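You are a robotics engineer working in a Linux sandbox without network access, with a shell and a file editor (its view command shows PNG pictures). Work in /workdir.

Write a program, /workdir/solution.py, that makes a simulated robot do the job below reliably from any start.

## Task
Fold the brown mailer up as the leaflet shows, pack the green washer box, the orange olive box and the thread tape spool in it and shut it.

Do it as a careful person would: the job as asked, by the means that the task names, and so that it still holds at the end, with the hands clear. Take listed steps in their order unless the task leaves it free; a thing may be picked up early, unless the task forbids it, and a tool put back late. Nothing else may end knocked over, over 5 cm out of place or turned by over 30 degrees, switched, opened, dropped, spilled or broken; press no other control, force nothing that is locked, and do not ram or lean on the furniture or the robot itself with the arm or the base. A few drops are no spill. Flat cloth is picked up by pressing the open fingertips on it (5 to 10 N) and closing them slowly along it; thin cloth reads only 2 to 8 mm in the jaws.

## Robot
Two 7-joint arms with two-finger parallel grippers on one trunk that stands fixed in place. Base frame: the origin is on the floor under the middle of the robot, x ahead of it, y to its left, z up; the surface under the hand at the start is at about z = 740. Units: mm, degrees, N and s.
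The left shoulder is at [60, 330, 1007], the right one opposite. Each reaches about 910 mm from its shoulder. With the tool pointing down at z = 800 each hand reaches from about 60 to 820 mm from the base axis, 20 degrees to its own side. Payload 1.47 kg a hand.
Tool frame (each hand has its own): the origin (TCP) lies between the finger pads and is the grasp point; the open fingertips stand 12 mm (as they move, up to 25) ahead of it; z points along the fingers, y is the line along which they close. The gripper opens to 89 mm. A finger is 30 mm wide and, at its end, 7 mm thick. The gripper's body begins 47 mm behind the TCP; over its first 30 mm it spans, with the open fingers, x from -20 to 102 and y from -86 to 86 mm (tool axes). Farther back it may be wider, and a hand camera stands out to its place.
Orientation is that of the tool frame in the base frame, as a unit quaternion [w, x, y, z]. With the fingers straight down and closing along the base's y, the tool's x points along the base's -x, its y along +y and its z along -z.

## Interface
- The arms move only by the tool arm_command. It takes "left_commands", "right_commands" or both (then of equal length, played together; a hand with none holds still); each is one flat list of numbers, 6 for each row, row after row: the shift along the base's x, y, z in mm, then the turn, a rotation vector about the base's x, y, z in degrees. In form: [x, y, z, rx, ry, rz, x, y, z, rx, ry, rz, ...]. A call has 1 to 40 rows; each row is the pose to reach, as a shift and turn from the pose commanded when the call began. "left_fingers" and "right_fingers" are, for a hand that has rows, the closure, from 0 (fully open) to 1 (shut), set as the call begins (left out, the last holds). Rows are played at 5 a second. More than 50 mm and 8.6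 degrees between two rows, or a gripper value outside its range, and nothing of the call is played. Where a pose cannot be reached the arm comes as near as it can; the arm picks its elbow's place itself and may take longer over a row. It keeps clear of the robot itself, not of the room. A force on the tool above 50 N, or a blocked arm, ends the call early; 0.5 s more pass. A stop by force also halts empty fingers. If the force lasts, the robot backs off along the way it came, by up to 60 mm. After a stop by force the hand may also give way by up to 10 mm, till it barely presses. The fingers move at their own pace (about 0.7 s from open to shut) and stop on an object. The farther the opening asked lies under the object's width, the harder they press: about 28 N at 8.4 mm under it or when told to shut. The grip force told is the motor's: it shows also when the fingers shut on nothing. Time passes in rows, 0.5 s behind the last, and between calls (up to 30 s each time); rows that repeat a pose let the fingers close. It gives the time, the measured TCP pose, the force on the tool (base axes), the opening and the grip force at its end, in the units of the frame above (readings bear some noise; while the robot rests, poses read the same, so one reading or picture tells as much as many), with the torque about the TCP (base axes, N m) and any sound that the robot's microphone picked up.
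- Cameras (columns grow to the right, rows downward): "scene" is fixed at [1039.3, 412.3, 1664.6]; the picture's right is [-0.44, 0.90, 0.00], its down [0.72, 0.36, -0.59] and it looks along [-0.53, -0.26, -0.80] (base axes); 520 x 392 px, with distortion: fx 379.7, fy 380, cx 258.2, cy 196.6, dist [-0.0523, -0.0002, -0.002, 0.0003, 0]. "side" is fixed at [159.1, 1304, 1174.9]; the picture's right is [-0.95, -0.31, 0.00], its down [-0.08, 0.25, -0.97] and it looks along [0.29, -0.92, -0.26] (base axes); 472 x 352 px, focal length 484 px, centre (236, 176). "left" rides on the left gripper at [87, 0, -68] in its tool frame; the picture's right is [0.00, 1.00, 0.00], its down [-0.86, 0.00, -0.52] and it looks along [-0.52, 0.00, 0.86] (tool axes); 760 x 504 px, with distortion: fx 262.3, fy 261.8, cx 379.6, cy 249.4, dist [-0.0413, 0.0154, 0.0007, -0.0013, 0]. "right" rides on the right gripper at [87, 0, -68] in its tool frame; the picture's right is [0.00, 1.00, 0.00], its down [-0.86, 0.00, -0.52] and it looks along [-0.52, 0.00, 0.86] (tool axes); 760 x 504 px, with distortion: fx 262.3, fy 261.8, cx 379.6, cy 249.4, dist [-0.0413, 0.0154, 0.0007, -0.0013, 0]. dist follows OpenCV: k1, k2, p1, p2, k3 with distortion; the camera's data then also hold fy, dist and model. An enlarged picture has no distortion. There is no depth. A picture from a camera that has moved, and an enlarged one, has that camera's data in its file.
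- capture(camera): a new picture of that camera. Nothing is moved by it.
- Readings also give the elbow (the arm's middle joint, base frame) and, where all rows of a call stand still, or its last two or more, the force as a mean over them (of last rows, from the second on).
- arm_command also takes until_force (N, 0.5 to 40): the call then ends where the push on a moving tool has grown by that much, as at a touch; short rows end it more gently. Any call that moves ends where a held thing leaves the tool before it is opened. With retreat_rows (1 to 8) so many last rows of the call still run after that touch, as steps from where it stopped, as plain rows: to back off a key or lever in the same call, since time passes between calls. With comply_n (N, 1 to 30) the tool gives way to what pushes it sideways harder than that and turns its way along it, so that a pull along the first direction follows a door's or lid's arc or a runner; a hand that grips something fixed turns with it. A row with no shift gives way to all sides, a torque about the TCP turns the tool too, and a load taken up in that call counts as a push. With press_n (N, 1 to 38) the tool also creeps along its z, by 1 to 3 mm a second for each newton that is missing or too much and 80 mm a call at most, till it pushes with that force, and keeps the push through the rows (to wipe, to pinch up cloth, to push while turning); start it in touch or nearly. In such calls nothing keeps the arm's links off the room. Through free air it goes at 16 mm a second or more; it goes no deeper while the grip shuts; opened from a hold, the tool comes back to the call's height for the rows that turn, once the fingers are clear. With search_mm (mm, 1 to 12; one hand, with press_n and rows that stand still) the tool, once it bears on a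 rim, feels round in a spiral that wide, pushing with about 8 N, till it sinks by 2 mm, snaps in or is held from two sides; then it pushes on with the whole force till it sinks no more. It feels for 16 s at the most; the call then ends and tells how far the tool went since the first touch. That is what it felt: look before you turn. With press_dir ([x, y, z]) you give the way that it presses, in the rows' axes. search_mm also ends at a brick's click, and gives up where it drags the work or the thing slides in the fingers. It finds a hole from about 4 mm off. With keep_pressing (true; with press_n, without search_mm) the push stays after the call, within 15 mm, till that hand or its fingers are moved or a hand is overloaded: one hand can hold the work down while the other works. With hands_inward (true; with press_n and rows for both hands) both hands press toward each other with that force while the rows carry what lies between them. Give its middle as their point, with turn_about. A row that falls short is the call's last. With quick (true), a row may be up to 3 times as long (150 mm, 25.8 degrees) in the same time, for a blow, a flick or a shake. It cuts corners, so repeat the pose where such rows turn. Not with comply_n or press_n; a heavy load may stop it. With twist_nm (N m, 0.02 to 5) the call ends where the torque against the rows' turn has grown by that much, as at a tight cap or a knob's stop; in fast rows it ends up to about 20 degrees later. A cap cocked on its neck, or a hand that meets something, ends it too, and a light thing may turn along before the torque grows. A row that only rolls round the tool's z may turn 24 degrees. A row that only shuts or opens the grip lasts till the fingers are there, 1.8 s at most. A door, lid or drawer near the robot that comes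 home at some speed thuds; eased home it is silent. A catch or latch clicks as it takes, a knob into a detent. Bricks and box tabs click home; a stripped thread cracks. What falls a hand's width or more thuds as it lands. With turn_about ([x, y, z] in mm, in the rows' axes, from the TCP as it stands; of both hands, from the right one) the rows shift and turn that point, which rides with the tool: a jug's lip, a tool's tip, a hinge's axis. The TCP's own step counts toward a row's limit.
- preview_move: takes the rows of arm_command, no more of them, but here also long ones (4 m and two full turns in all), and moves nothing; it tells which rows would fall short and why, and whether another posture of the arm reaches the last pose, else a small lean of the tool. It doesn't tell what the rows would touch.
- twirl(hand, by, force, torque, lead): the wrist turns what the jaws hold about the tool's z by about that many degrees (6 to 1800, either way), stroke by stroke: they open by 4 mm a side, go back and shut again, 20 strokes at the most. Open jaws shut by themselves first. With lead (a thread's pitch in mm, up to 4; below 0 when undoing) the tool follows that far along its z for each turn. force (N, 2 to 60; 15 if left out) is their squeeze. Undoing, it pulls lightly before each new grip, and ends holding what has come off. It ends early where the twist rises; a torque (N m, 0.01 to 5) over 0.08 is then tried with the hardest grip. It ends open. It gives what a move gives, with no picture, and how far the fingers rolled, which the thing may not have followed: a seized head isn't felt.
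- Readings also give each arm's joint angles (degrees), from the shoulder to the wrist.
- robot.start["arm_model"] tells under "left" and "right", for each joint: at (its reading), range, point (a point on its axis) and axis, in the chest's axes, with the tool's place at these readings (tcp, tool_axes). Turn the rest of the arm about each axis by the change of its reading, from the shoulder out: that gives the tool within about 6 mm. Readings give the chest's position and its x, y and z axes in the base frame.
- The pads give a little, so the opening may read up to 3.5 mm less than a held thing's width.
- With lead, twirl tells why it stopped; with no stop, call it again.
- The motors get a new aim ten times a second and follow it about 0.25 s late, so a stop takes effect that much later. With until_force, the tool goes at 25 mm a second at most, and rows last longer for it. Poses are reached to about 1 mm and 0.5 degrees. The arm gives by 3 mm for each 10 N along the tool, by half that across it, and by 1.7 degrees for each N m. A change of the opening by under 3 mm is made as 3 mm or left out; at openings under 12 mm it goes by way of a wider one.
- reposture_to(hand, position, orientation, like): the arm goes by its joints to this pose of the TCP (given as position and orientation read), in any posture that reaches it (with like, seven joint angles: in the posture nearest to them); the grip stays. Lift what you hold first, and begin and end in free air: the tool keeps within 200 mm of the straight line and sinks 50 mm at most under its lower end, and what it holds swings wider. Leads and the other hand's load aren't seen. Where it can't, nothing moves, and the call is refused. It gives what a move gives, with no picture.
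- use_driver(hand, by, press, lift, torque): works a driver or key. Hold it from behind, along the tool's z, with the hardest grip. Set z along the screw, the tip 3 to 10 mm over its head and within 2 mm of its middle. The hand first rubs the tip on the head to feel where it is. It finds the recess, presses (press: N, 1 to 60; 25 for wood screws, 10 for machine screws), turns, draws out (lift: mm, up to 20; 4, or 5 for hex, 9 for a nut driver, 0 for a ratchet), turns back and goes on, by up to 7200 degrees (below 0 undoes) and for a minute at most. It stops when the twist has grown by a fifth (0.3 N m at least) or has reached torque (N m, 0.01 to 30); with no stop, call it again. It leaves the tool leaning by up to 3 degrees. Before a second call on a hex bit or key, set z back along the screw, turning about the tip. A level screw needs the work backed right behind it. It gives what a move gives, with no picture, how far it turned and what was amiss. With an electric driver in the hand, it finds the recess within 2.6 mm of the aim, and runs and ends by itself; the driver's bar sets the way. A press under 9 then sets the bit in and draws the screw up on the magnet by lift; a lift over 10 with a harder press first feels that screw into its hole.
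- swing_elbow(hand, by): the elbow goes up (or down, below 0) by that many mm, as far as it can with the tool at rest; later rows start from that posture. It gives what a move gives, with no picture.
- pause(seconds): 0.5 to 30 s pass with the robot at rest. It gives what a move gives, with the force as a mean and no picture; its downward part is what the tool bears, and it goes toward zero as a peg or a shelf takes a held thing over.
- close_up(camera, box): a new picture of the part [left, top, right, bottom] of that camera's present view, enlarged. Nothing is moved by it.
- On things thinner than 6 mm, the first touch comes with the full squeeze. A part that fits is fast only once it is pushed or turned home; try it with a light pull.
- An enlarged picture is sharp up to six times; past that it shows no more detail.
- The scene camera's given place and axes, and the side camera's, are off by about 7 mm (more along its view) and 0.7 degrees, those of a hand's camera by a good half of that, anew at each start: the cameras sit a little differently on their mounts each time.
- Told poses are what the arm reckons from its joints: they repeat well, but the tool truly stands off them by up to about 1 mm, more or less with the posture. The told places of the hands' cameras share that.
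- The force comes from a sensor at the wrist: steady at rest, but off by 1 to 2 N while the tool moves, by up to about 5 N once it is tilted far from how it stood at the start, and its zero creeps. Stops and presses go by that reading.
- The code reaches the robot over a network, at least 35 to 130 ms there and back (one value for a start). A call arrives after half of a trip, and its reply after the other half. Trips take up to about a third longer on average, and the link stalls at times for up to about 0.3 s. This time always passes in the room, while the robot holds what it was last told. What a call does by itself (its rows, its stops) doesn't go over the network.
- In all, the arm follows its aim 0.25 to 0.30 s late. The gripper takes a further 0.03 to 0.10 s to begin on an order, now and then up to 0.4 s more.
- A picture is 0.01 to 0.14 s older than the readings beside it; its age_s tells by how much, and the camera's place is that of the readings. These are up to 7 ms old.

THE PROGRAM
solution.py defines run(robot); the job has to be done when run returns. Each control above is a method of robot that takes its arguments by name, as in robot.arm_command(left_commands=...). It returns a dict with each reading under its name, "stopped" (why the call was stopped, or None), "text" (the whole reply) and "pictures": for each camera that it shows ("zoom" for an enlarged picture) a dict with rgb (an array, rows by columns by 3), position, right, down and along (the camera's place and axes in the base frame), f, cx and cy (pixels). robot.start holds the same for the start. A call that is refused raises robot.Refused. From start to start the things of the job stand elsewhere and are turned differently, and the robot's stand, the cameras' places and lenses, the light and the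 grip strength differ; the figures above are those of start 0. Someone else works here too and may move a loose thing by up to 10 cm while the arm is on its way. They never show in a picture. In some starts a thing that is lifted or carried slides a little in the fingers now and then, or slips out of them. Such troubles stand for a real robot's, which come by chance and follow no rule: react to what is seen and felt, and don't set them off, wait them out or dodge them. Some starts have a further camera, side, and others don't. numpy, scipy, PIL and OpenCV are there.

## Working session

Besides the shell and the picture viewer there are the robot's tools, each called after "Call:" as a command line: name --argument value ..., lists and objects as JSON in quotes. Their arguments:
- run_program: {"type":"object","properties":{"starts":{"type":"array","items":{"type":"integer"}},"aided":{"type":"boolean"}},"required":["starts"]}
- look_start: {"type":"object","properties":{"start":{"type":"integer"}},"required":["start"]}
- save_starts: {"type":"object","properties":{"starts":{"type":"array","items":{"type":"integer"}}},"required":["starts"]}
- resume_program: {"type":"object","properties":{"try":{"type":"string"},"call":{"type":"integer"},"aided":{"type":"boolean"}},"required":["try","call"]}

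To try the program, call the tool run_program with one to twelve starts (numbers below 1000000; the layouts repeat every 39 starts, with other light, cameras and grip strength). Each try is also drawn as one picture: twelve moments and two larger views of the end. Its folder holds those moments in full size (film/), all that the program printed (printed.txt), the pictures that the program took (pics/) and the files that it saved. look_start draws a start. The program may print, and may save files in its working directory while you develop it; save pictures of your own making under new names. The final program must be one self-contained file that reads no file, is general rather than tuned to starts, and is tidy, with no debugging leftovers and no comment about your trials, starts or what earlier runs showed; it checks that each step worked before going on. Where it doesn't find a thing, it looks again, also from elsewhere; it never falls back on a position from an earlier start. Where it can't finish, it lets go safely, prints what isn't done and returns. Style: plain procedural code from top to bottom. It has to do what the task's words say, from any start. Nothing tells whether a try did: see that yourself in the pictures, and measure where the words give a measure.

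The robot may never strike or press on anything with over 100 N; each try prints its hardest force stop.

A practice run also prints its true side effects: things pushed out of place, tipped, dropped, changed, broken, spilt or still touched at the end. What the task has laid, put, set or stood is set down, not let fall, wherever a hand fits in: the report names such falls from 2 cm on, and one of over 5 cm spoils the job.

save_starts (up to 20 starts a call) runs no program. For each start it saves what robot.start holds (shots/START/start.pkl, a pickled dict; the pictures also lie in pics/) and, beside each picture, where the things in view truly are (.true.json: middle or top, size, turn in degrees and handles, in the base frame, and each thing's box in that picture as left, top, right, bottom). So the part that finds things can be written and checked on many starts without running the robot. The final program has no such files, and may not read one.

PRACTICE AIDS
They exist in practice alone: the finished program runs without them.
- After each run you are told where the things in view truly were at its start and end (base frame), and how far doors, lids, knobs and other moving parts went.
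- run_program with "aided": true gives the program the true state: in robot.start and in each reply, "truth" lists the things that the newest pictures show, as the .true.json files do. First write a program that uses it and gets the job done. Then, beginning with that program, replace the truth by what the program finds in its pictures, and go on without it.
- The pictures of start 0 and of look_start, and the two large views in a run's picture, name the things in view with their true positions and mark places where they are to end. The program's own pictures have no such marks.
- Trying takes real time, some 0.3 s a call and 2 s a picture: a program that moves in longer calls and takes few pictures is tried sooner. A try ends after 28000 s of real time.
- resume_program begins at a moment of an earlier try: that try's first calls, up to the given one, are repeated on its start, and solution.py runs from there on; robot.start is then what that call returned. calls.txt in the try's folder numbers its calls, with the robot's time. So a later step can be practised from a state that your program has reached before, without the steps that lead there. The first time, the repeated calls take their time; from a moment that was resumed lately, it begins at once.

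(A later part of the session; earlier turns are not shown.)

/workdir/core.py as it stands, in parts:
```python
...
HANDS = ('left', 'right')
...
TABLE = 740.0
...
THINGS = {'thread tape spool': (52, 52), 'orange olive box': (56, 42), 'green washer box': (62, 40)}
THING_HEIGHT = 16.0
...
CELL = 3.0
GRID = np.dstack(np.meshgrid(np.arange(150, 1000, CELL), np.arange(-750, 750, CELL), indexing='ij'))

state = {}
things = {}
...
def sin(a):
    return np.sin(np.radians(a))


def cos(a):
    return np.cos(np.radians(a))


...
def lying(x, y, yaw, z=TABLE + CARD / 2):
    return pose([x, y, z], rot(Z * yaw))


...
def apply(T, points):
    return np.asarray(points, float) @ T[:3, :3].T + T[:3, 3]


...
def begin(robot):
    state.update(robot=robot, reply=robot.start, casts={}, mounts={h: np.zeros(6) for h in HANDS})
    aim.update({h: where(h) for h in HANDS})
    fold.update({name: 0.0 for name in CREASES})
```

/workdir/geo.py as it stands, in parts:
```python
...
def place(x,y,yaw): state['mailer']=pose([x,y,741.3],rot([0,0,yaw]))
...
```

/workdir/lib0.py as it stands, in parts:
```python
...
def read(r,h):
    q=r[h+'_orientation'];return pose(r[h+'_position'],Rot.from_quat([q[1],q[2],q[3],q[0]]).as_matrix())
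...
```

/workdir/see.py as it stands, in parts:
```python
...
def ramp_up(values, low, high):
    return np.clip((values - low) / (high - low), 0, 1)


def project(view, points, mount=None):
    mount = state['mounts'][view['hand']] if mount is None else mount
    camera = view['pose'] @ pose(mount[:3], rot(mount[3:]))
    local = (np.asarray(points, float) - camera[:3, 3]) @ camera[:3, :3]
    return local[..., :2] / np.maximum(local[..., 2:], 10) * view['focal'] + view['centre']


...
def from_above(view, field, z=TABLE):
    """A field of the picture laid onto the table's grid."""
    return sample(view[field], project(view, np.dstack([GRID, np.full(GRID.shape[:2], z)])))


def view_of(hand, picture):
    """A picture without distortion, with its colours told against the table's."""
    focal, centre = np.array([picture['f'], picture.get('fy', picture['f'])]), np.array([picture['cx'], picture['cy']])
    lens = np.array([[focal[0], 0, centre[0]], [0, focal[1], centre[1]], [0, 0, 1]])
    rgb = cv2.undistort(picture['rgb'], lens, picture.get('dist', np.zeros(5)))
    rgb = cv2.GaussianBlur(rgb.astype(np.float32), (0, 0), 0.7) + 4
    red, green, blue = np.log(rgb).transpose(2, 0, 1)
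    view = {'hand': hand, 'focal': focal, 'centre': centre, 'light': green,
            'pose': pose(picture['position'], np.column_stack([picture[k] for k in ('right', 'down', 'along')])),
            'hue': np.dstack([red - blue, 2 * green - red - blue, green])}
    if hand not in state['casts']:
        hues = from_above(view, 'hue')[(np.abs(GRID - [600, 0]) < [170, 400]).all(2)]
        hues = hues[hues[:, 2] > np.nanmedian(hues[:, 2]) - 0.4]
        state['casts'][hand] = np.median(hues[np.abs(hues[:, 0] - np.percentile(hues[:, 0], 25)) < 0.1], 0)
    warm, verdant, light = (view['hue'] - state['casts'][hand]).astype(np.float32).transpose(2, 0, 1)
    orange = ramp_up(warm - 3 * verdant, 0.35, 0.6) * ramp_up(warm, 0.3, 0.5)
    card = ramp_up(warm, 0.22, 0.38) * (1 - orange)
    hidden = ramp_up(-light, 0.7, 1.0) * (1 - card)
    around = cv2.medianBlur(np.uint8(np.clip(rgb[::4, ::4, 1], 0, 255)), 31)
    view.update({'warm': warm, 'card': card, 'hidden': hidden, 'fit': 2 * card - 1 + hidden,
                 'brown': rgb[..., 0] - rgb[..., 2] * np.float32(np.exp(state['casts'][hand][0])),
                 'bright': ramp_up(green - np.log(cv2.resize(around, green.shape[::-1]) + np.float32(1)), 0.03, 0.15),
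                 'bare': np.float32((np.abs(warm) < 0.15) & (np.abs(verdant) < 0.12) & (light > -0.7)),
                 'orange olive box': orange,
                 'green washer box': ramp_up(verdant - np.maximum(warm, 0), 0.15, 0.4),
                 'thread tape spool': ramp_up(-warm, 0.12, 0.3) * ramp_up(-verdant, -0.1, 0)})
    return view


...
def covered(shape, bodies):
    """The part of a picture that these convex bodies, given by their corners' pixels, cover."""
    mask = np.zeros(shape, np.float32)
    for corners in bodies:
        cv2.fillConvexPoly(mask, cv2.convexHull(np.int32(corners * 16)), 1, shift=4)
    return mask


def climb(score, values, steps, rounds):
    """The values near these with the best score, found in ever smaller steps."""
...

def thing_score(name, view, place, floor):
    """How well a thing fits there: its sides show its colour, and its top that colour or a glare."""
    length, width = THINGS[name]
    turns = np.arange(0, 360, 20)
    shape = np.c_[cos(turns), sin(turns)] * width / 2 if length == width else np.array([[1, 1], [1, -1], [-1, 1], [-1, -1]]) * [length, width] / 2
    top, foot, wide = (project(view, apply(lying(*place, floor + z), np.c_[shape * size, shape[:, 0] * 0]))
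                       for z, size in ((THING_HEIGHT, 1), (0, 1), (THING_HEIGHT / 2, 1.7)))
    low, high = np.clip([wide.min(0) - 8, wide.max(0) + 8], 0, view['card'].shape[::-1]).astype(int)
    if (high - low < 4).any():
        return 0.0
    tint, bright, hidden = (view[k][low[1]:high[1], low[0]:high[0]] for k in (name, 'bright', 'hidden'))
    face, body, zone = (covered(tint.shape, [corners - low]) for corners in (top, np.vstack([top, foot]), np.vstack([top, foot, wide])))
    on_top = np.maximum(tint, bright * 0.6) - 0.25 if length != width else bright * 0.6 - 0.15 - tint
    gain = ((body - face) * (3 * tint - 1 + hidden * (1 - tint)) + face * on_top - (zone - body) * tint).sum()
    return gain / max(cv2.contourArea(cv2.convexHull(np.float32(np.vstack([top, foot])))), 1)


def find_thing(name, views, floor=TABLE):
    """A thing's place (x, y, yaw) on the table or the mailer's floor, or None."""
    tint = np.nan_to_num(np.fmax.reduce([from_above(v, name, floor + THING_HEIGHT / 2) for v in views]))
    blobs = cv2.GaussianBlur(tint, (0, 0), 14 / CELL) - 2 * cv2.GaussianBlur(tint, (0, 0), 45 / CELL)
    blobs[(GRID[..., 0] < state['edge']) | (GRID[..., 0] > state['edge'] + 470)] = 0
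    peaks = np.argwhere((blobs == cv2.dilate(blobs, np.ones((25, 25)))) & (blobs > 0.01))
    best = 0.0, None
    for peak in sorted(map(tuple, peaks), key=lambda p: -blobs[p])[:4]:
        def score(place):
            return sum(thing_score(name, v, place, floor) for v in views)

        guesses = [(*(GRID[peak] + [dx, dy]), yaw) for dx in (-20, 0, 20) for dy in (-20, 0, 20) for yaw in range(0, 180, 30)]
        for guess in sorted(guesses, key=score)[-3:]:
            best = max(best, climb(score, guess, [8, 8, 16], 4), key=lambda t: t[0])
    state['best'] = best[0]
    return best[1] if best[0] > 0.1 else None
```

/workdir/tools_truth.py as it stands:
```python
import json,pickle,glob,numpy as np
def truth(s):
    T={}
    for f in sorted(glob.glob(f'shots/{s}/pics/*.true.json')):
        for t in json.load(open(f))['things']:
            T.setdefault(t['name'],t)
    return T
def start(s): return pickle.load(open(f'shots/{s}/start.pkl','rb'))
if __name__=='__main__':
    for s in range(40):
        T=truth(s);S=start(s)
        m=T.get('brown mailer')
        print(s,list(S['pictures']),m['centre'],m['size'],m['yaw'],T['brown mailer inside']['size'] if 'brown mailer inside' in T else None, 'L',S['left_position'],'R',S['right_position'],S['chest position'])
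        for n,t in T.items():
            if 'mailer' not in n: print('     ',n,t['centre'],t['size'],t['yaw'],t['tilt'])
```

View /workdir/runs/033_start28/film.png

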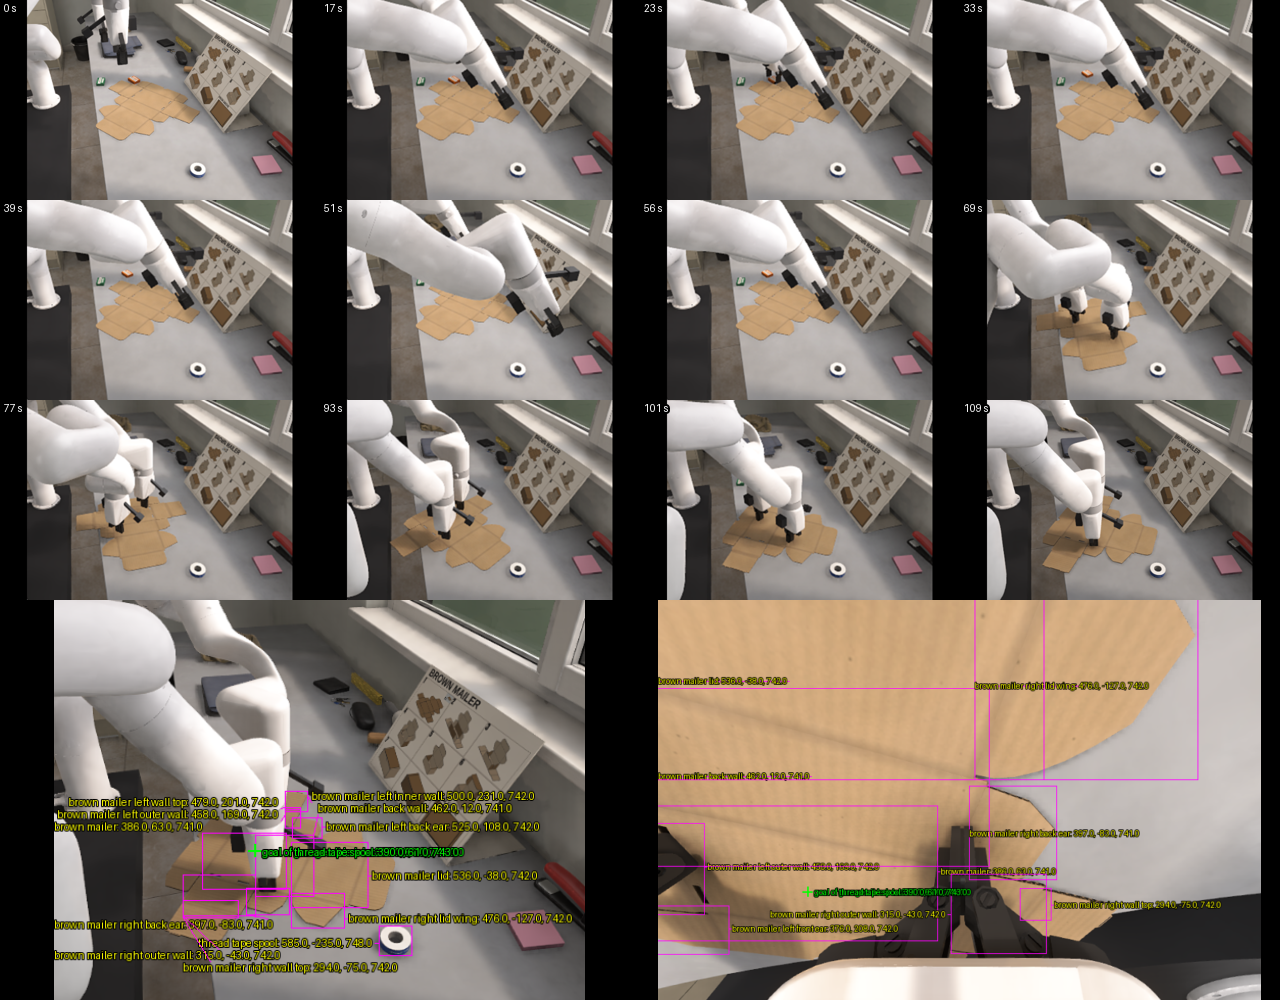

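```bash
cd /workdir; tail -22 runs/033_start28/calls.txt | tr '\n' ';'; ls runs/033_start28/pics | tail -12; grep -a "^end" runs/033_start28/printed.txt
```

```text
47 73.5 s capture;48 73.7 s capture;49 76.8 s arm_command;50 77.9 s arm_command;51 80.1 s arm_command;52 85.1 s arm_command;53 86.2 s arm_command;54 88.6 s arm_command;55 88.8 s capture;56 89.0 s capture;57 93.0 s arm_command;58 94.1 s arm_command;59 96.4 s arm_command;60 101.3 s arm_command;61 102.4 s arm_command;62 104.5 s arm_command;63 104.6 s capture;64 104.8 s capture;65 107.5 s arm_command;66 108.8 s arm_command;67 109.0 s close_up;68 109.2 s close_up;068_left.json
068_left.png
069_right.json
069_right.png
078_left.json
078_left.png
079_right.json
079_right.png
083_zoom.json
083_zoom.png
084_zoom.json
084_zoom.png
end t=108.8 | l tip [-86.3  22.4   1.1] err [0. 0. 0.] 0.0d F [-0.1 -0.6  1.3] op 0.0 q [ 142  -40 -114  130  -54   47   48] | r tip [90.2 82.8  0.9] err [0. 0. 0.] 0.0d F [-0.6 -0.3  0.5] op 0.0 q [-110  -18  149  135   17   30   43]
```

```bash
cd /workdir; python3 - <<'E'
s=open('see.py').read()
s=s.replace("hidden = ramp_up(-light, 0.7, 1.0) * (1 - card)","hidden = ramp_up(-light, 0.7, 1.0) * (1 - ramp_up(np.hypot(warm, verdant), 0.25, 0.4))")
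a=s.index("def thing_score");s=s[:a]+'''def thing_score(name, view, place, floor):
    """How well a thing fits there: its sides show its colour, its top that colour or a glare, and it lies free."""
    length, width = THINGS[name]
    turns = np.arange(0, 360, 20)
    shape = np.c_[cos(turns), sin(turns)] if length == width else np.array([[1, 1], [1, -1], [-1, 1], [-1, -1]])
    top, foot, middle, wide = (project(view, apply(lying(*place, floor + z), np.c_[shape * [length, width] * size, shape[:, 0] * 0]))
                               for z, size in ((THING_HEIGHT, 0.5), (0, 0.5), (THING_HEIGHT, 0.22), (THING_HEIGHT / 2, 0.85)))
    low, high = np.clip([wide.min(0) - 8, wide.max(0) + 8], 0, view['card'].shape[::-1]).astype(int)
    if (high - low < 4).any():
        return -1.0
    tint, bright, hidden, ground, light = (view[k][low[1]:high[1], low[0]:high[0]] for k in (name, 'bright', 'hidden', 'ground', 'light'))
    hole, face, body, zone = (covered(tint.shape, [np.vstack(parts) - low]) for parts in ([middle], [top], [top, foot], [top, foot, wide]))
    gain = (body - face) * (3 * tint - 1 + hidden * (1 - tint)) - (zone - body) * (tint + 0.3 * (1 - ground))
    if length == width:
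        white = (light * (face - hole)).sum() / ((face - hole).sum() + 1)
        gain += (face - hole) * (0.6 * bright - tint - 2 * ramp_up(white - light, 0.1, 0.4)) + 3 * hole * (ramp_up(white - light, 0.05, 0.4) - 0.3)
    else:
        gain += face * (np.maximum(tint, 0.6 * bright) - 0.25)
    return gain.sum() / max(cv2.contourArea(cv2.convexHull(np.float32(np.vstack([top, foot])))), 100)


def find_thing(name, views, floor=TABLE):
    """A thing's place (x, y, yaw) on the table or on the mailer's floor, or None."""
    best = 0.0, None
    for view in views:
        tint = np.nan_to_num(from_above(view, name, floor + THING_HEIGHT / 2))
        blobs = cv2.GaussianBlur(tint, (0, 0), 14 / CELL) - 2 * cv2.GaussianBlur(tint, (0, 0), 45 / CELL)
        blobs[np.abs(GRID[..., 0] - state['edge'] - 235) > 235] = 0
        peaks = np.argwhere((blobs == cv2.dilate(blobs, np.ones((25, 25)))) & (blobs > 0.003))

        def score(place):
            return thing_score(name, view, place, floor)

        for peak in sorted(map(tuple, peaks), key=lambda p: -blobs[p])[:4]:
            guesses = [(*(GRID[peak] + [dx, dy]), yaw) for dx in (-20, 0, 20) for dy in (-20, 0, 20) for yaw in range(0, 180, 30)]
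            for guess in sorted(guesses, key=score)[-3:]:
                best = max(best, climb(score, guess, [8, 8, 16], 4), key=lambda t: t[0])
        state.setdefault('all', []).append(best)
    state['best'] = best[0]
    return best[1] if best[0] > 0.3 else None
'''
s=s.replace("""    view.update({'warm': warm,""","""    bare = np.float32((np.abs(warm) < 0.15) & (np.abs(verdant) < 0.12) & (light > -0.7))
    view.update({'warm': warm, 'bare': bare, 'ground': np.maximum(bare, ramp_up(warm, 0.1, 0.2) * (1 - orange)),""").replace("""                 'bare': np.float32((np.abs(warm) < 0.15) & (np.abs(verdant) < 0.12) & (light > -0.7)),\n""","")
open('see.py','w').write(s)
E
cat > t3.py <<'E'
import sys,time,types,glob
exec(open('core.py').read());exec(open('see.py').read())
from tools_truth import *
np.set_printoptions(suppress=True,linewidth=200,precision=0)
def w180(a,p=360): return (a+p/2)%p-p/2
EDGE={0:380,1:430,7:430,8:330,9:330,10:280,11:430,14:430,15:430,16:330,20:330,24:330,25:330,26:330,28:280,29:430,30:280,31:430,32:330,33:330,34:280,36:330,37:430,38:430}
def one(tag,v,T):
  for n in THINGS:
    if n not in T: 
        f=find_thing(n,[v])
        if f is not None: print('UNSEEN',tag,n[0],round(state['best'],2),f)
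        continue
    t=T[n];uv=project(v,t['centre']);vis=25<uv[0]<735 and 20<uv[1]<400
    f=find_thing(n,[v]);tr=climb(lambda p:thing_score(n,v,p,740),[*t['centre'][:2],t['yaw']],[2,2,2],2)[0]
    if f is None: 
        if vis: print('MISS',tag,n[0],round(state['best'],2),round(tr,2),uv)
    else:
        e=np.linalg.norm(f[:2]-t['centre'][:2]);a=w180(f[2]-t['yaw'],180)*(n[0]!='t')
        print('ok' if e<12 and abs(a)<10 else 'BAD',tag,n[0],round(state['best'],2),round(tr,2),round(e),round(a),uv,f)
for a in sys.argv[1:]:
  if a.isdigit():
    s=int(a);S=start(s);T=truth(s);begin(types.SimpleNamespace(start=S));state['edge']=EDGE.get(s,380)
    for h in HANDS: one(f'{s}{h[0]}',view_of(h,S['pictures'][h]),T)
  else:
    s=int(a.split('start')[1]);state['edge']=EDGE.get(s,380)
    shots=pickle.load(open(a+'/shots.pkl','rb'));state['mounts']=shots[-1][5];state['casts']=shots[-1][6]
    for t,pics,tr,*_ in shots:
        for h,p in pics.items(): one(f'{a[5:]}@{t}{h[0]}',view_of(h,p),{x['name']:x for x in tr})
E
export OMP_NUM_THREADS=1; (python3 t3.py $(seq 0 2 38) runs/033_start14 > o1 2>&1 & python3 t3.py $(seq 1 2 38) runs/033_start7 runs/033_start28 > o2 2>&1; wait); cat o1 o2 | grep -v ^ok; for k in t o g; do cat o1 o2 | grep ^ok | awk -v k=$k '$3==k{print $4}' | sort -n | awk '{a[NR]=$1}END{print NR,a[1],a[3],a[6],a[int(NR/4)],a[int(NR/2)],a[NR]}'; done
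```

```text
BAD 0r o 1.11 1.11 14 2 [696. 291.] [643. 458.  26.]
BAD 0r g 0.53 0.11 934 5 [781. 209.] [ 527. -462.   50.]
BAD 2l g 0.52 0.36 998 51 [497. 255.] [ 717. -509.   70.]
BAD 2r g 0.8 0.81 12 1 [759. 234.] [550. 462.  20.]
MISS 4r o 0.17 0.12 [532. 341.]
BAD 6r o 0.94 0.64 17 0 [664. 287.] [639. 320.  48.]
BAD 6r g 0.72 0.64 872 22 [589. 316.] [ 867. -660.   60.]
BAD 8l g 0.79 0.38 827 10 [414. 282.] [ 874. -470.  166.]
BAD 10l t 0.73 0.73 14 0 [ -3. 192.] [ 418. -286.    0.]
BAD 10l g 0.57 0.54 974 3 [451. 181.] [ 774. -530.  166.]
BAD 10r g 0.38 0.03 934 59 [798. 138.] [ 419. -563.   42.]
BAD 12r o 1.02 1.02 17 0 [624. 291.] [671. 289.  72.]
BAD 12r g 0.97 0.97 16 -1 [717. 174.] [445. 320. 110.]
BAD 14l g 0.61 0.57 961 -73 [406. 222.] [ 912. -653.  -14.]
BAD 14r o 0.64 0.52 8 86 [540. 338.] [755. 124.  42.]
BAD 18l g 0.76 0.49 1030 7 [430. 202.] [ 965. -569.   92.]
BAD 20l t 0.37 -1.0 1275 0 [-96. 163.] [695. 775. -16.]
BAD 20l g 0.88 0.36 888 -12 [373. 130.] [ 879. -629.   84.]
BAD 20r g 0.34 -1.0 747 -66 [890. -78.] [ 500. -623.   30.]
BAD 22l g 0.89 0.5 875 88 [405. 313.] [1005. -512.   88.]
BAD 22r o 0.87 0.87 21 3 [702. 250.] [577. 403.  50.]
BAD 22r g 0.82 0.81 17 2 [606. 294.] [673. 289.   2.]
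BAD 24l g 0.74 0.52 755 -72 [363. 297.] [ 814. -611.   76.]
BAD 24r o 0.62 0.85 9 -89 [658. 271.] [610. 280. 156.]
BAD 28r g 0.8 0.72 1141 -73 [690. 110.] [ 631. -660.    4.]
BAD 30r g 0.35 0.0 936 -26 [808.  79.] [ 415. -573.   44.]
BAD 32l g 0.54 0.45 826 -85 [391. 211.] [ 709. -500.  174.]
BAD 36r g 0.4 -1.0 911 -12 [975. -23.] [ 541. -669.   38.]
BAD 033_start14@4.7r o 0.67 0.55 9 86 [538. 336.] [763. 130.  42.]
MISS 033_start14@10.4r t 0.0 0.67 [457. 179.]
BAD 033_start14@19.2r g 0.49 -1.0 880 -69 [-114.  320.] [ 607. -655.  170.]
BAD 033_start14@32.9r g 0.48 -1.0 882 85 [-160.  326.] [ 611. -656.  144.]
MISS 033_start14@68.8l g 0.09 0.09 [473. 346.]
MISS 1l o 0.29 0.28 [398. 234.]
BAD 1l g 0.5 0.03 848 65 [436. 290.] [ 666. -612.   60.]
BAD 3l g 0.62 0.59 934 58 [463. 201.] [ 812. -620.  166.]
BAD 3r o 0.31 0.22 20 -82 [551. 348.] [735. 149.  42.]
MISS 5l o 0.3 0.3 [416. 216.]
BAD 5l g 0.57 0.56 868 39 [423. 326.] [ 678. -640.  190.]
BAD 5r g 1.03 1.04 15 -3 [662. 320.] [715. 240. 148.]
BAD 7r g 0.4 0.27 35 -57 [548. 355.] [822. 326.  38.]
BAD 9r g 0.87 0.87 12 -1 [699. 247.] [566. 420.  98.]
BAD 11l t 0.84 0.85 14 0 [121. 262.] [ 555. -208.   14.]
BAD 11l o 0.46 0.46 14 8 [455. 320.] [702. 413.  18.]
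BAD 11l g 0.59 0.43 907 19 [456. 236.] [ 695. -495.   62.]
BAD 13l g 0.9 0.5 886 23 [422. 223.] [ 883. -609.  -14.]
MISS 15r t 0.21 0.22 [244. 295.]
MISS 17r o 0.13 0.04 [528. 319.]
BAD 19r o 0.66 0.9 4 71 [680. 271.] [600. 509. 154.]
BAD 21l g 0.64 0.41 872 57 [400. 295.] [ 825. -622.   76.]
BAD 23l g 0.77 0.45 851 -12 [431. 239.] [ 693. -505.   -2.]
MISS 25r t 0.0 0.77 [343. 139.]
BAD 25r o 1.05 1.03 21 1 [628. 317.] [717. 385. 144.]
BAD 25r g 0.73 0.32 1102 82 [774. 180.] [ 685. -643.    0.]
BAD 27l o 0.46 0.44 9 78 [373. 307.] [668. 267.   0.]
BAD 27l g 0.64 0.31 996 26 [484. 253.] [ 725. -506.   70.]
BAD 27r g 0.77 0.94 1149 -44 [733. 196.] [ 733. -660.    0.]
BAD 29l o 0.39 0.57 9 89 [457. 301.] [691. 361.  48.]
BAD 29l g 0.57 0.37 866 -58 [400. 324.] [ 824. -623.  166.]
BAD 29r o 0.95 0.97 25 3 [656. 311.] [704. 378. 142.]
BAD 29r g 0.62 0.61 20 -2 [581. 335.] [772. 258.  42.]
MISS 31l o 0.26 -0.07 [422. 197.]
BAD 31r g 0.66 0.63 1038 49 [598. 182.] [ 780. -697.   66.]
BAD 35r o 1.06 1.06 12 -1 [669. 260.] [607. 377.  92.]
BAD 35r g 0.95 0.96 12 0 [715. 188.] [484. 374. 100.]
MISS 033_start7@21.8l o 0.28 0.24 [284. 345.]
BAD 033_start7@42.6l o 0.36 0.63 9 82 [242. 154.] [694. 377. 154.]
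BAD 033_start7@42.6r g 0.54 -1.0 1087 -5 [-86. 162.] [ 909. -572.   90.]
BAD 033_start7@56.5l o 0.36 0.65 8 82 [235. 143.] [695. 377. 154.]
BAD 033_start7@56.5r g 0.5 -1.0 1084 -7 [-112.  156.] [ 889. -573.   88.]
BAD 033_start7@70.2l o 0.36 0.66 8 -88 [235. 143.] [706. 373. -16.]
BAD 033_start7@70.2r g 0.47 -1.0 1082 -7 [-111.  158.] [ 877. -573.   88.]
BAD 033_start7@82.6r g 0.53 -1.0 1080 -5 [-116.  153.] [ 880. -571.   90.]
MISS 033_start28@4.4r t 0.0 0.79 [418. 235.]
BAD 033_start28@4.4r o 0.4 0.44 9 87 [-12. 290.] [508. 408. 202.]
MISS 033_start28@8.8r t 0.0 0.78 [418. 235.]
BAD 033_start28@8.8r o 0.39 0.43 8 87 [-12. 290.] [508. 409.  22.]
BAD 033_start28@19.2l g 0.52 0.35 22 -71 [298. 336.] [312. 422.   6.]
MISS 033_start28@41.6r t 0.0 0.79 [418. 235.]
MISS 033_start28@48.2l o 0.0 -0.38 [259. 353.]
MISS 033_start28@48.2r t 0.0 0.76 [331. 281.]
BAD 033_start28@48.2r o 0.38 -1.0 1268 52 [-150.  352.] [ 536. -777.  -14.]
MISS 033_start28@55.6r t 0.0 0.79 [417. 235.]
MISS 033_start28@73.4r t 0.0 0.8 [419. 234.]
BAD 033_start28@73.4r g 0.66 0.0 1184 -87 [-36. 402.] [ 630. -705.  -10.]
MISS 033_start28@88.6r t 0.0 0.8 [419. 236.]
BAD 033_start28@88.6r g 0.62 0.0 1190 -85 [-34. 407.] [ 629. -712.   -8.]
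MISS 033_start28@104.5r t 0.0 0.79 [417. 237.]
95 0.5 0.55 0.56 0.72 0.83 1.11
90 0.32 0.39 0.47 0.55 0.65 1.09
73 0.35 0.43 0.46 0.5 0.68 0.99
```

```bash
cd /workdir; python3 - <<'E'
s=open('see.py').read()
s=s.replace(""", 'ground': np.maximum(bare, ramp_up(warm, 0.1, 0.2) * (1 - orange)),""",",")
s=s.replace("tint, bright, hidden, ground, light = (view[k][low[1]:high[1], low[0]:high[0]] for k in (name, 'bright', 'hidden', 'ground', 'light'))","tint, bright, hidden, light = (view[k][low[1]:high[1], low[0]:high[0]] for k in (name, 'bright', 'hidden', 'light'))")
s=s.replace("- (zone - body) * (tint + 0.3 * (1 - ground))","- (zone - body) * tint")
s=s.replace("""        blobs[np.abs(GRID[..., 0] - state['edge'] - 235) > 235] = 0
""","""        if THINGS[name][0] == THINGS[name][1]:
            light = from_above(view, 'light', floor + THING_HEIGHT)
            rings = cv2.erode(light, RING) - cv2.GaussianBlur(light, (0, 0), 5 / CELL)
            blobs = np.fmax(blobs, rings)
        blobs *= state['table']
""")
s=s.replace("        state.setdefault('all', []).append(best)\n","")
s=s.replace("best[0] > 0.3 else","best[0] > (0.42 if THINGS[name][0] == THINGS[name][1] else 0.25) else")
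s=s.replace("def thing_score(",'''def map_table(views):
    """Notes where the table is, as far as the work reaches back, and where it is bare."""
    bare, card = (np.nan_to_num(np.fmax.reduce([from_above(v, k) for v in views])) > 0.5 for k in ('bare', 'card'))
    near = np.abs(GRID[..., 0] - state['edge'] - 225) < 225
    parts = cv2.connectedComponents(cv2.morphologyEx(np.uint8((bare | card) & near), cv2.MORPH_OPEN, np.ones((5, 5))))[1]
    largest = np.argwhere(parts == np.bincount(parts[parts > 0]).argmax())
    state['table'] = covered(bare.shape, [largest[:, ::-1]])
    state['bare'] = bare * state['table']


def thing_score(''')
open('see.py','w').write(s)
s=open('core.py').read()
s=s.replace("indexing='ij'))\n","indexing='ij'))\nRING = np.uint8(np.abs(np.hypot(*np.mgrid[-7:8, -7:8]) * CELL - 19) < 1.6)\n")
open('core.py','w').write(s)
s=open('t3.py').read()
s=s.replace("    for h in HANDS: one(","    map_table([view_of(h,S['pictures'][h]) for h in HANDS])\n    for h in HANDS: one(")
s=s.replace("    for t,pics,tr,*_ in shots:","    map_table([view_of(h,p) for x in shots[:4] for h,p in x[1].items()])\n    for t,pics,tr,*_ in shots:").replace("e<12 and abs(a)<10","e<27 and abs(a)<10")
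open('t3.py','w').write(s)
E
export OMP_NUM_THREADS=1; (python3 t3.py $(seq 0 2 38) runs/033_start14 > o1 2>&1 & python3 t3.py $(seq 1 2 38) runs/033_start7 runs/033_start28 > o2 2>&1; wait); cat o1 o2 | grep -v ^ok; for k in t o g; do cat o1 o2 | grep ^ok | awk -v k=$k '$3==k{print $4}' | sort -n | awk '{a[NR]=$1}END{print NR,a[1],a[3],a[6],a[int(NR/4)],a[int(NR/2)],a[NR]}'; done
```

```text
BAD 0r g 0.63 0.11 933 3 [781. 209.] [ 526. -461.   48.]
BAD 2l g 0.58 0.38 991 -25 [497. 255.] [ 711. -503.  174.]
BAD 4r o 0.29 0.25 16 17 [532. 341.] [770. 288.  38.]
BAD 8l g 0.93 0.39 833 10 [414. 282.] [ 891. -471.  166.]
BAD 10l g 0.67 0.55 982 15 [451. 181.] [ 789. -533.   -2.]
BAD 10r g 0.48 0.03 930 57 [798. 138.] [ 409. -559.   40.]
BAD 14l g 0.67 0.59 969 -73 [406. 222.] [ 921. -657.  -14.]
BAD 14r o 0.72 0.63 7 84 [540. 338.] [755. 123.  40.]
BAD 20l g 0.91 0.45 869 82 [373. 130.] [ 857. -621.   -2.]
BAD 24l g 0.73 0.53 750 26 [363. 297.] [ 812. -606.  174.]
BAD 24r o 0.6 0.86 3 87 [658. 271.] [605. 283. 152.]
BAD 32l g 0.61 0.46 833 87 [391. 211.] [ 716. -505.  -14.]
BAD 033_start14@4.7r o 0.75 0.65 9 86 [538. 336.] [763. 130.  42.]
BAD 033_start14@19.2r g 0.56 -1.0 881 -69 [-114.  320.] [ 604. -656.  170.]
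BAD 033_start14@32.9r g 0.55 -1.0 883 -83 [-160.  326.] [ 611. -657.  156.]
MISS 033_start14@68.8l g 0.15 0.15 [473. 346.]
BAD 1l o 0.29 0.29 13 -90 [398. 234.] [502. 145. 136.]
BAD 1l g 0.57 0.04 846 1 [436. 290.] [ 662. -610.  176.]
BAD 3l g 0.71 0.6 927 58 [463. 201.] [ 809. -613.  166.]
BAD 3r o 0.43 0.34 16 -84 [551. 348.] [738. 146.  40.]
BAD 5l g 0.7 0.57 880 19 [423. 326.] [ 844. -642.  -10.]
BAD 7l g 0.62 0.54 858 71 [386. 355.] [ 810. -565.  166.]
BAD 7r g 0.49 0.35 32 -63 [548. 355.] [826. 320.  32.]
BAD 11l g 0.64 0.46 899 -45 [456. 236.] [ 678. -490.   -2.]
BAD 13l g 0.96 0.57 886 27 [422. 223.] [ 882. -609.  -10.]
BAD 15l g 0.62 0.62 864 -68 [434. 285.] [ 692. -647.  174.]
MISS 15r t 0.29 0.3 [244. 295.]
MISS 17r o 0.19 0.05 [528. 319.]
BAD 19r o 0.67 0.91 4 71 [680. 271.] [600. 509. 154.]
BAD 21l g 0.64 0.42 862 -25 [400. 295.] [ 807. -615.  174.]
BAD 23l g 0.89 0.46 853 -10 [431. 239.] [ 699. -506.    0.]
BAD 25r g 0.45 0.32 903 -60 [774. 180.] [ 441. -466.   38.]
BAD 27l o 0.46 0.44 9 78 [373. 307.] [668. 267.   0.]
BAD 27l g 0.65 0.32 983 -44 [484. 253.] [ 708. -496.    0.]
BAD 27r g 0.64 0.95 8 -60 [733. 196.] [538. 473. -16.]
BAD 29l g 0.66 0.36 863 -46 [400. 324.] [ 826. -620.   -2.]
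BAD 31l o 0.28 0.0 91 28 [422. 197.] [451. 364.  92.]
BAD 033_start7@4.5l g 0.6 0.55 850 83 [384. 355.] [ 808. -557.  178.]
BAD 033_start7@21.8l o 0.41 0.33 15 -90 [284. 345.] [691. 370. 162.]
BAD 033_start28@4.4r o 0.4 0.45 9 87 [-12. 290.] [508. 408. 202.]
BAD 033_start28@8.8r o 0.4 0.45 8 87 [-12. 290.] [508. 409.  22.]
BAD 033_start28@19.2l g 0.66 0.51 22 -71 [298. 336.] [312. 422.   6.]
MISS 033_start28@48.2l o 0.0 -0.21 [259. 353.]
107 0.5 0.55 0.56 0.74 0.83 1.12
103 0.3 0.36 0.41 0.57 0.67 1.11
82 0.36 0.44 0.47 0.52 0.72 1.07
```

```bash
cd /workdir; cat > t4.py <<'E'
exec(open('t3.py').read().split('for a in sys')[0])
from PIL import Image
ims=[]
def add(V):
    map_table(V);bare=np.nan_to_num(np.fmax.reduce([from_above(v,'bare') for v in V]));g=np.nan_to_num(np.fmax.reduce([from_above(v,'green washer box') for v in V]))
    ims.append(np.uint8(np.dstack([bare*200,g*255,state['table']*200])))
for s in (8,13,20):
    S=start(s);begin(types.SimpleNamespace(start=S));state['edge']=EDGE.get(s,380);add([view_of(h,S['pictures'][h]) for h in HANDS])
for s in (7,14,28):
    shots=pickle.load(open(f'runs/033_start{s}/shots.pkl','rb'));state['mounts']=shots[-1][5];state['casts']=shots[-1][6];state['edge']=EDGE[s]
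    add([view_of(h,p) for x in shots[2:4] for h,p in x[1].items()])
A=np.vstack([np.hstack(ims[:3]),np.hstack(ims[3:])])
B=np.hstack([cv2.resize(p['rgb'],(750,497)) for x in shots[2:4] for p in x[1].values()])
Image.fromarray(np.vstack([A,B])).save('v/a.png')
E
python3 t4.py
```

```text
(no output)
```

View /workdir/v/a.png

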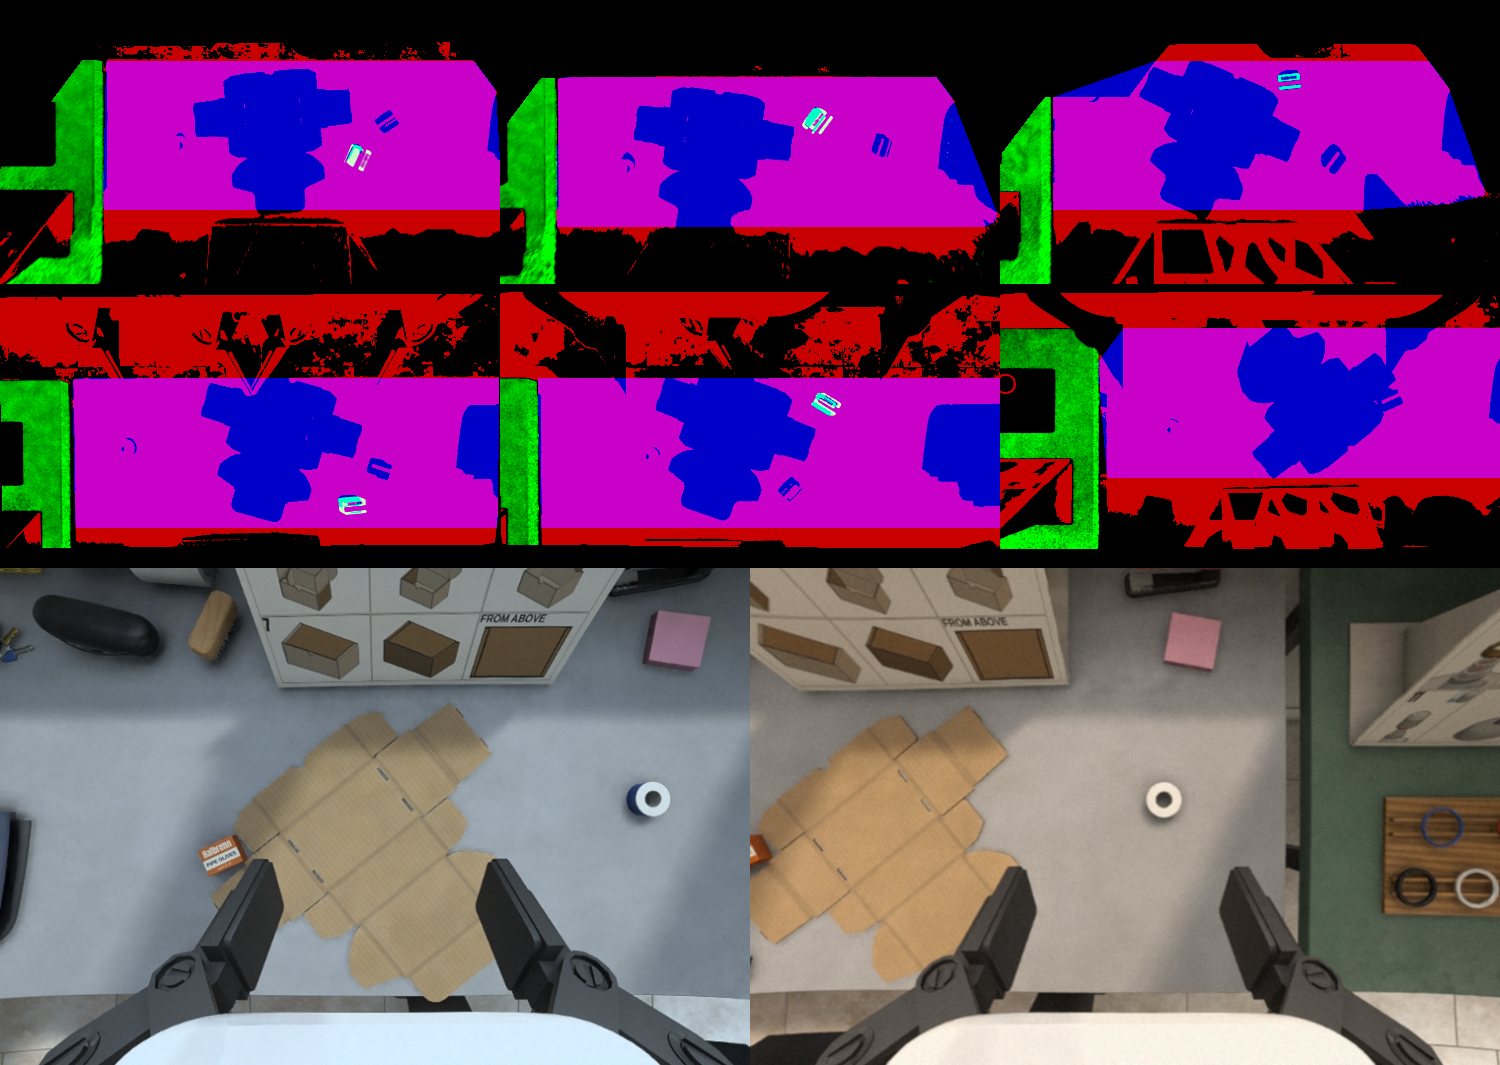

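```bash
cd /workdir; python3 - <<'E'
s=open('see.py').read()
s=s.replace("""    if (high - low < 4).any():
        return -1.0""","""    if (high - low < 4).any() or not at_place(state['table'], place):
        return -1.0""")
s=s.replace("def view_of(",'''def at_place(grid, place):
    return grid[tuple(np.clip(np.int32((place[:2] - GRID[0, 0]) / CELL), 0, np.array(grid.shape) - 1))]


def view_of(''')
s=s.replace("    state['table'] = covered(bare.shape, [largest[:, ::-1]])","    state['table'] = cv2.erode(covered(bare.shape, [largest[:, ::-1]]), np.ones((9, 15)))").replace("- 225) < 225","- 235) < 235")
open('see.py','w').write(s)
E
export OMP_NUM_THREADS=1; (python3 t3.py $(seq 0 2 38) runs/033_start14 > o1 2>&1 & python3 t3.py $(seq 1 2 38) runs/033_start7 runs/033_start28 > o2 2>&1; wait); cat o1 o2 | grep -v ^ok; for k in t o g; do cat o1 o2 | grep ^ok | awk -v k=$k '$3==k{print $4}' | sort -n | awk '{a[NR]=$1}END{print NR,a[1],a[3],a[6],a[int(NR/4)],a[int(NR/2)],a[NR]}'; done
```

```text
BAD 4r o 0.29 0.25 16 17 [532. 341.] [770. 288.  38.]
BAD 14r o 0.72 0.63 7 84 [540. 338.] [755. 123.  40.]
BAD 24r o 0.6 0.86 3 87 [658. 271.] [605. 283. 152.]
BAD 033_start14@4.7r o 0.75 0.65 9 86 [538. 336.] [763. 130.  42.]
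MISS 033_start14@68.8l g 0.15 0.15 [473. 346.]
BAD 1l o 0.29 0.29 13 -90 [398. 234.] [502. 145. 136.]
MISS 1l g 0.0 0.04 [436. 290.]
BAD 3r o 0.43 0.34 16 -84 [551. 348.] [738. 146.  40.]
BAD 7r g 0.49 0.35 32 -63 [548. 355.] [826. 320.  32.]
MISS 15r t 0.29 0.3 [244. 295.]
MISS 17r o 0.19 0.05 [528. 319.]
BAD 19r o 0.67 0.91 4 71 [680. 271.] [600. 509. 154.]
BAD 27l o 0.46 0.44 9 78 [373. 307.] [668. 267.   0.]
BAD 27r g 0.64 0.95 8 -60 [733. 196.] [538. 473. -16.]
BAD 31l o 0.28 0.0 91 28 [422. 197.] [451. 364.  92.]
BAD 033_start7@21.8l o 0.41 0.33 15 -90 [284. 345.] [691. 370. 162.]
BAD 033_start28@4.4r o 0.4 0.45 9 87 [-12. 290.] [508. 408. 202.]
BAD 033_start28@8.8r o 0.4 0.45 8 87 [-12. 290.] [508. 409.  22.]
BAD 033_start28@19.2l g 0.66 0.51 22 -71 [298. 336.] [312. 422.   6.]
MISS 033_start28@48.2l o 0.0 -0.21 [259. 353.]
107 0.5 0.55 0.56 0.74 0.83 1.12
103 0.3 0.36 0.41 0.57 0.67 1.11
101 0.32 0.36 0.39 0.51 0.62 1.07
```

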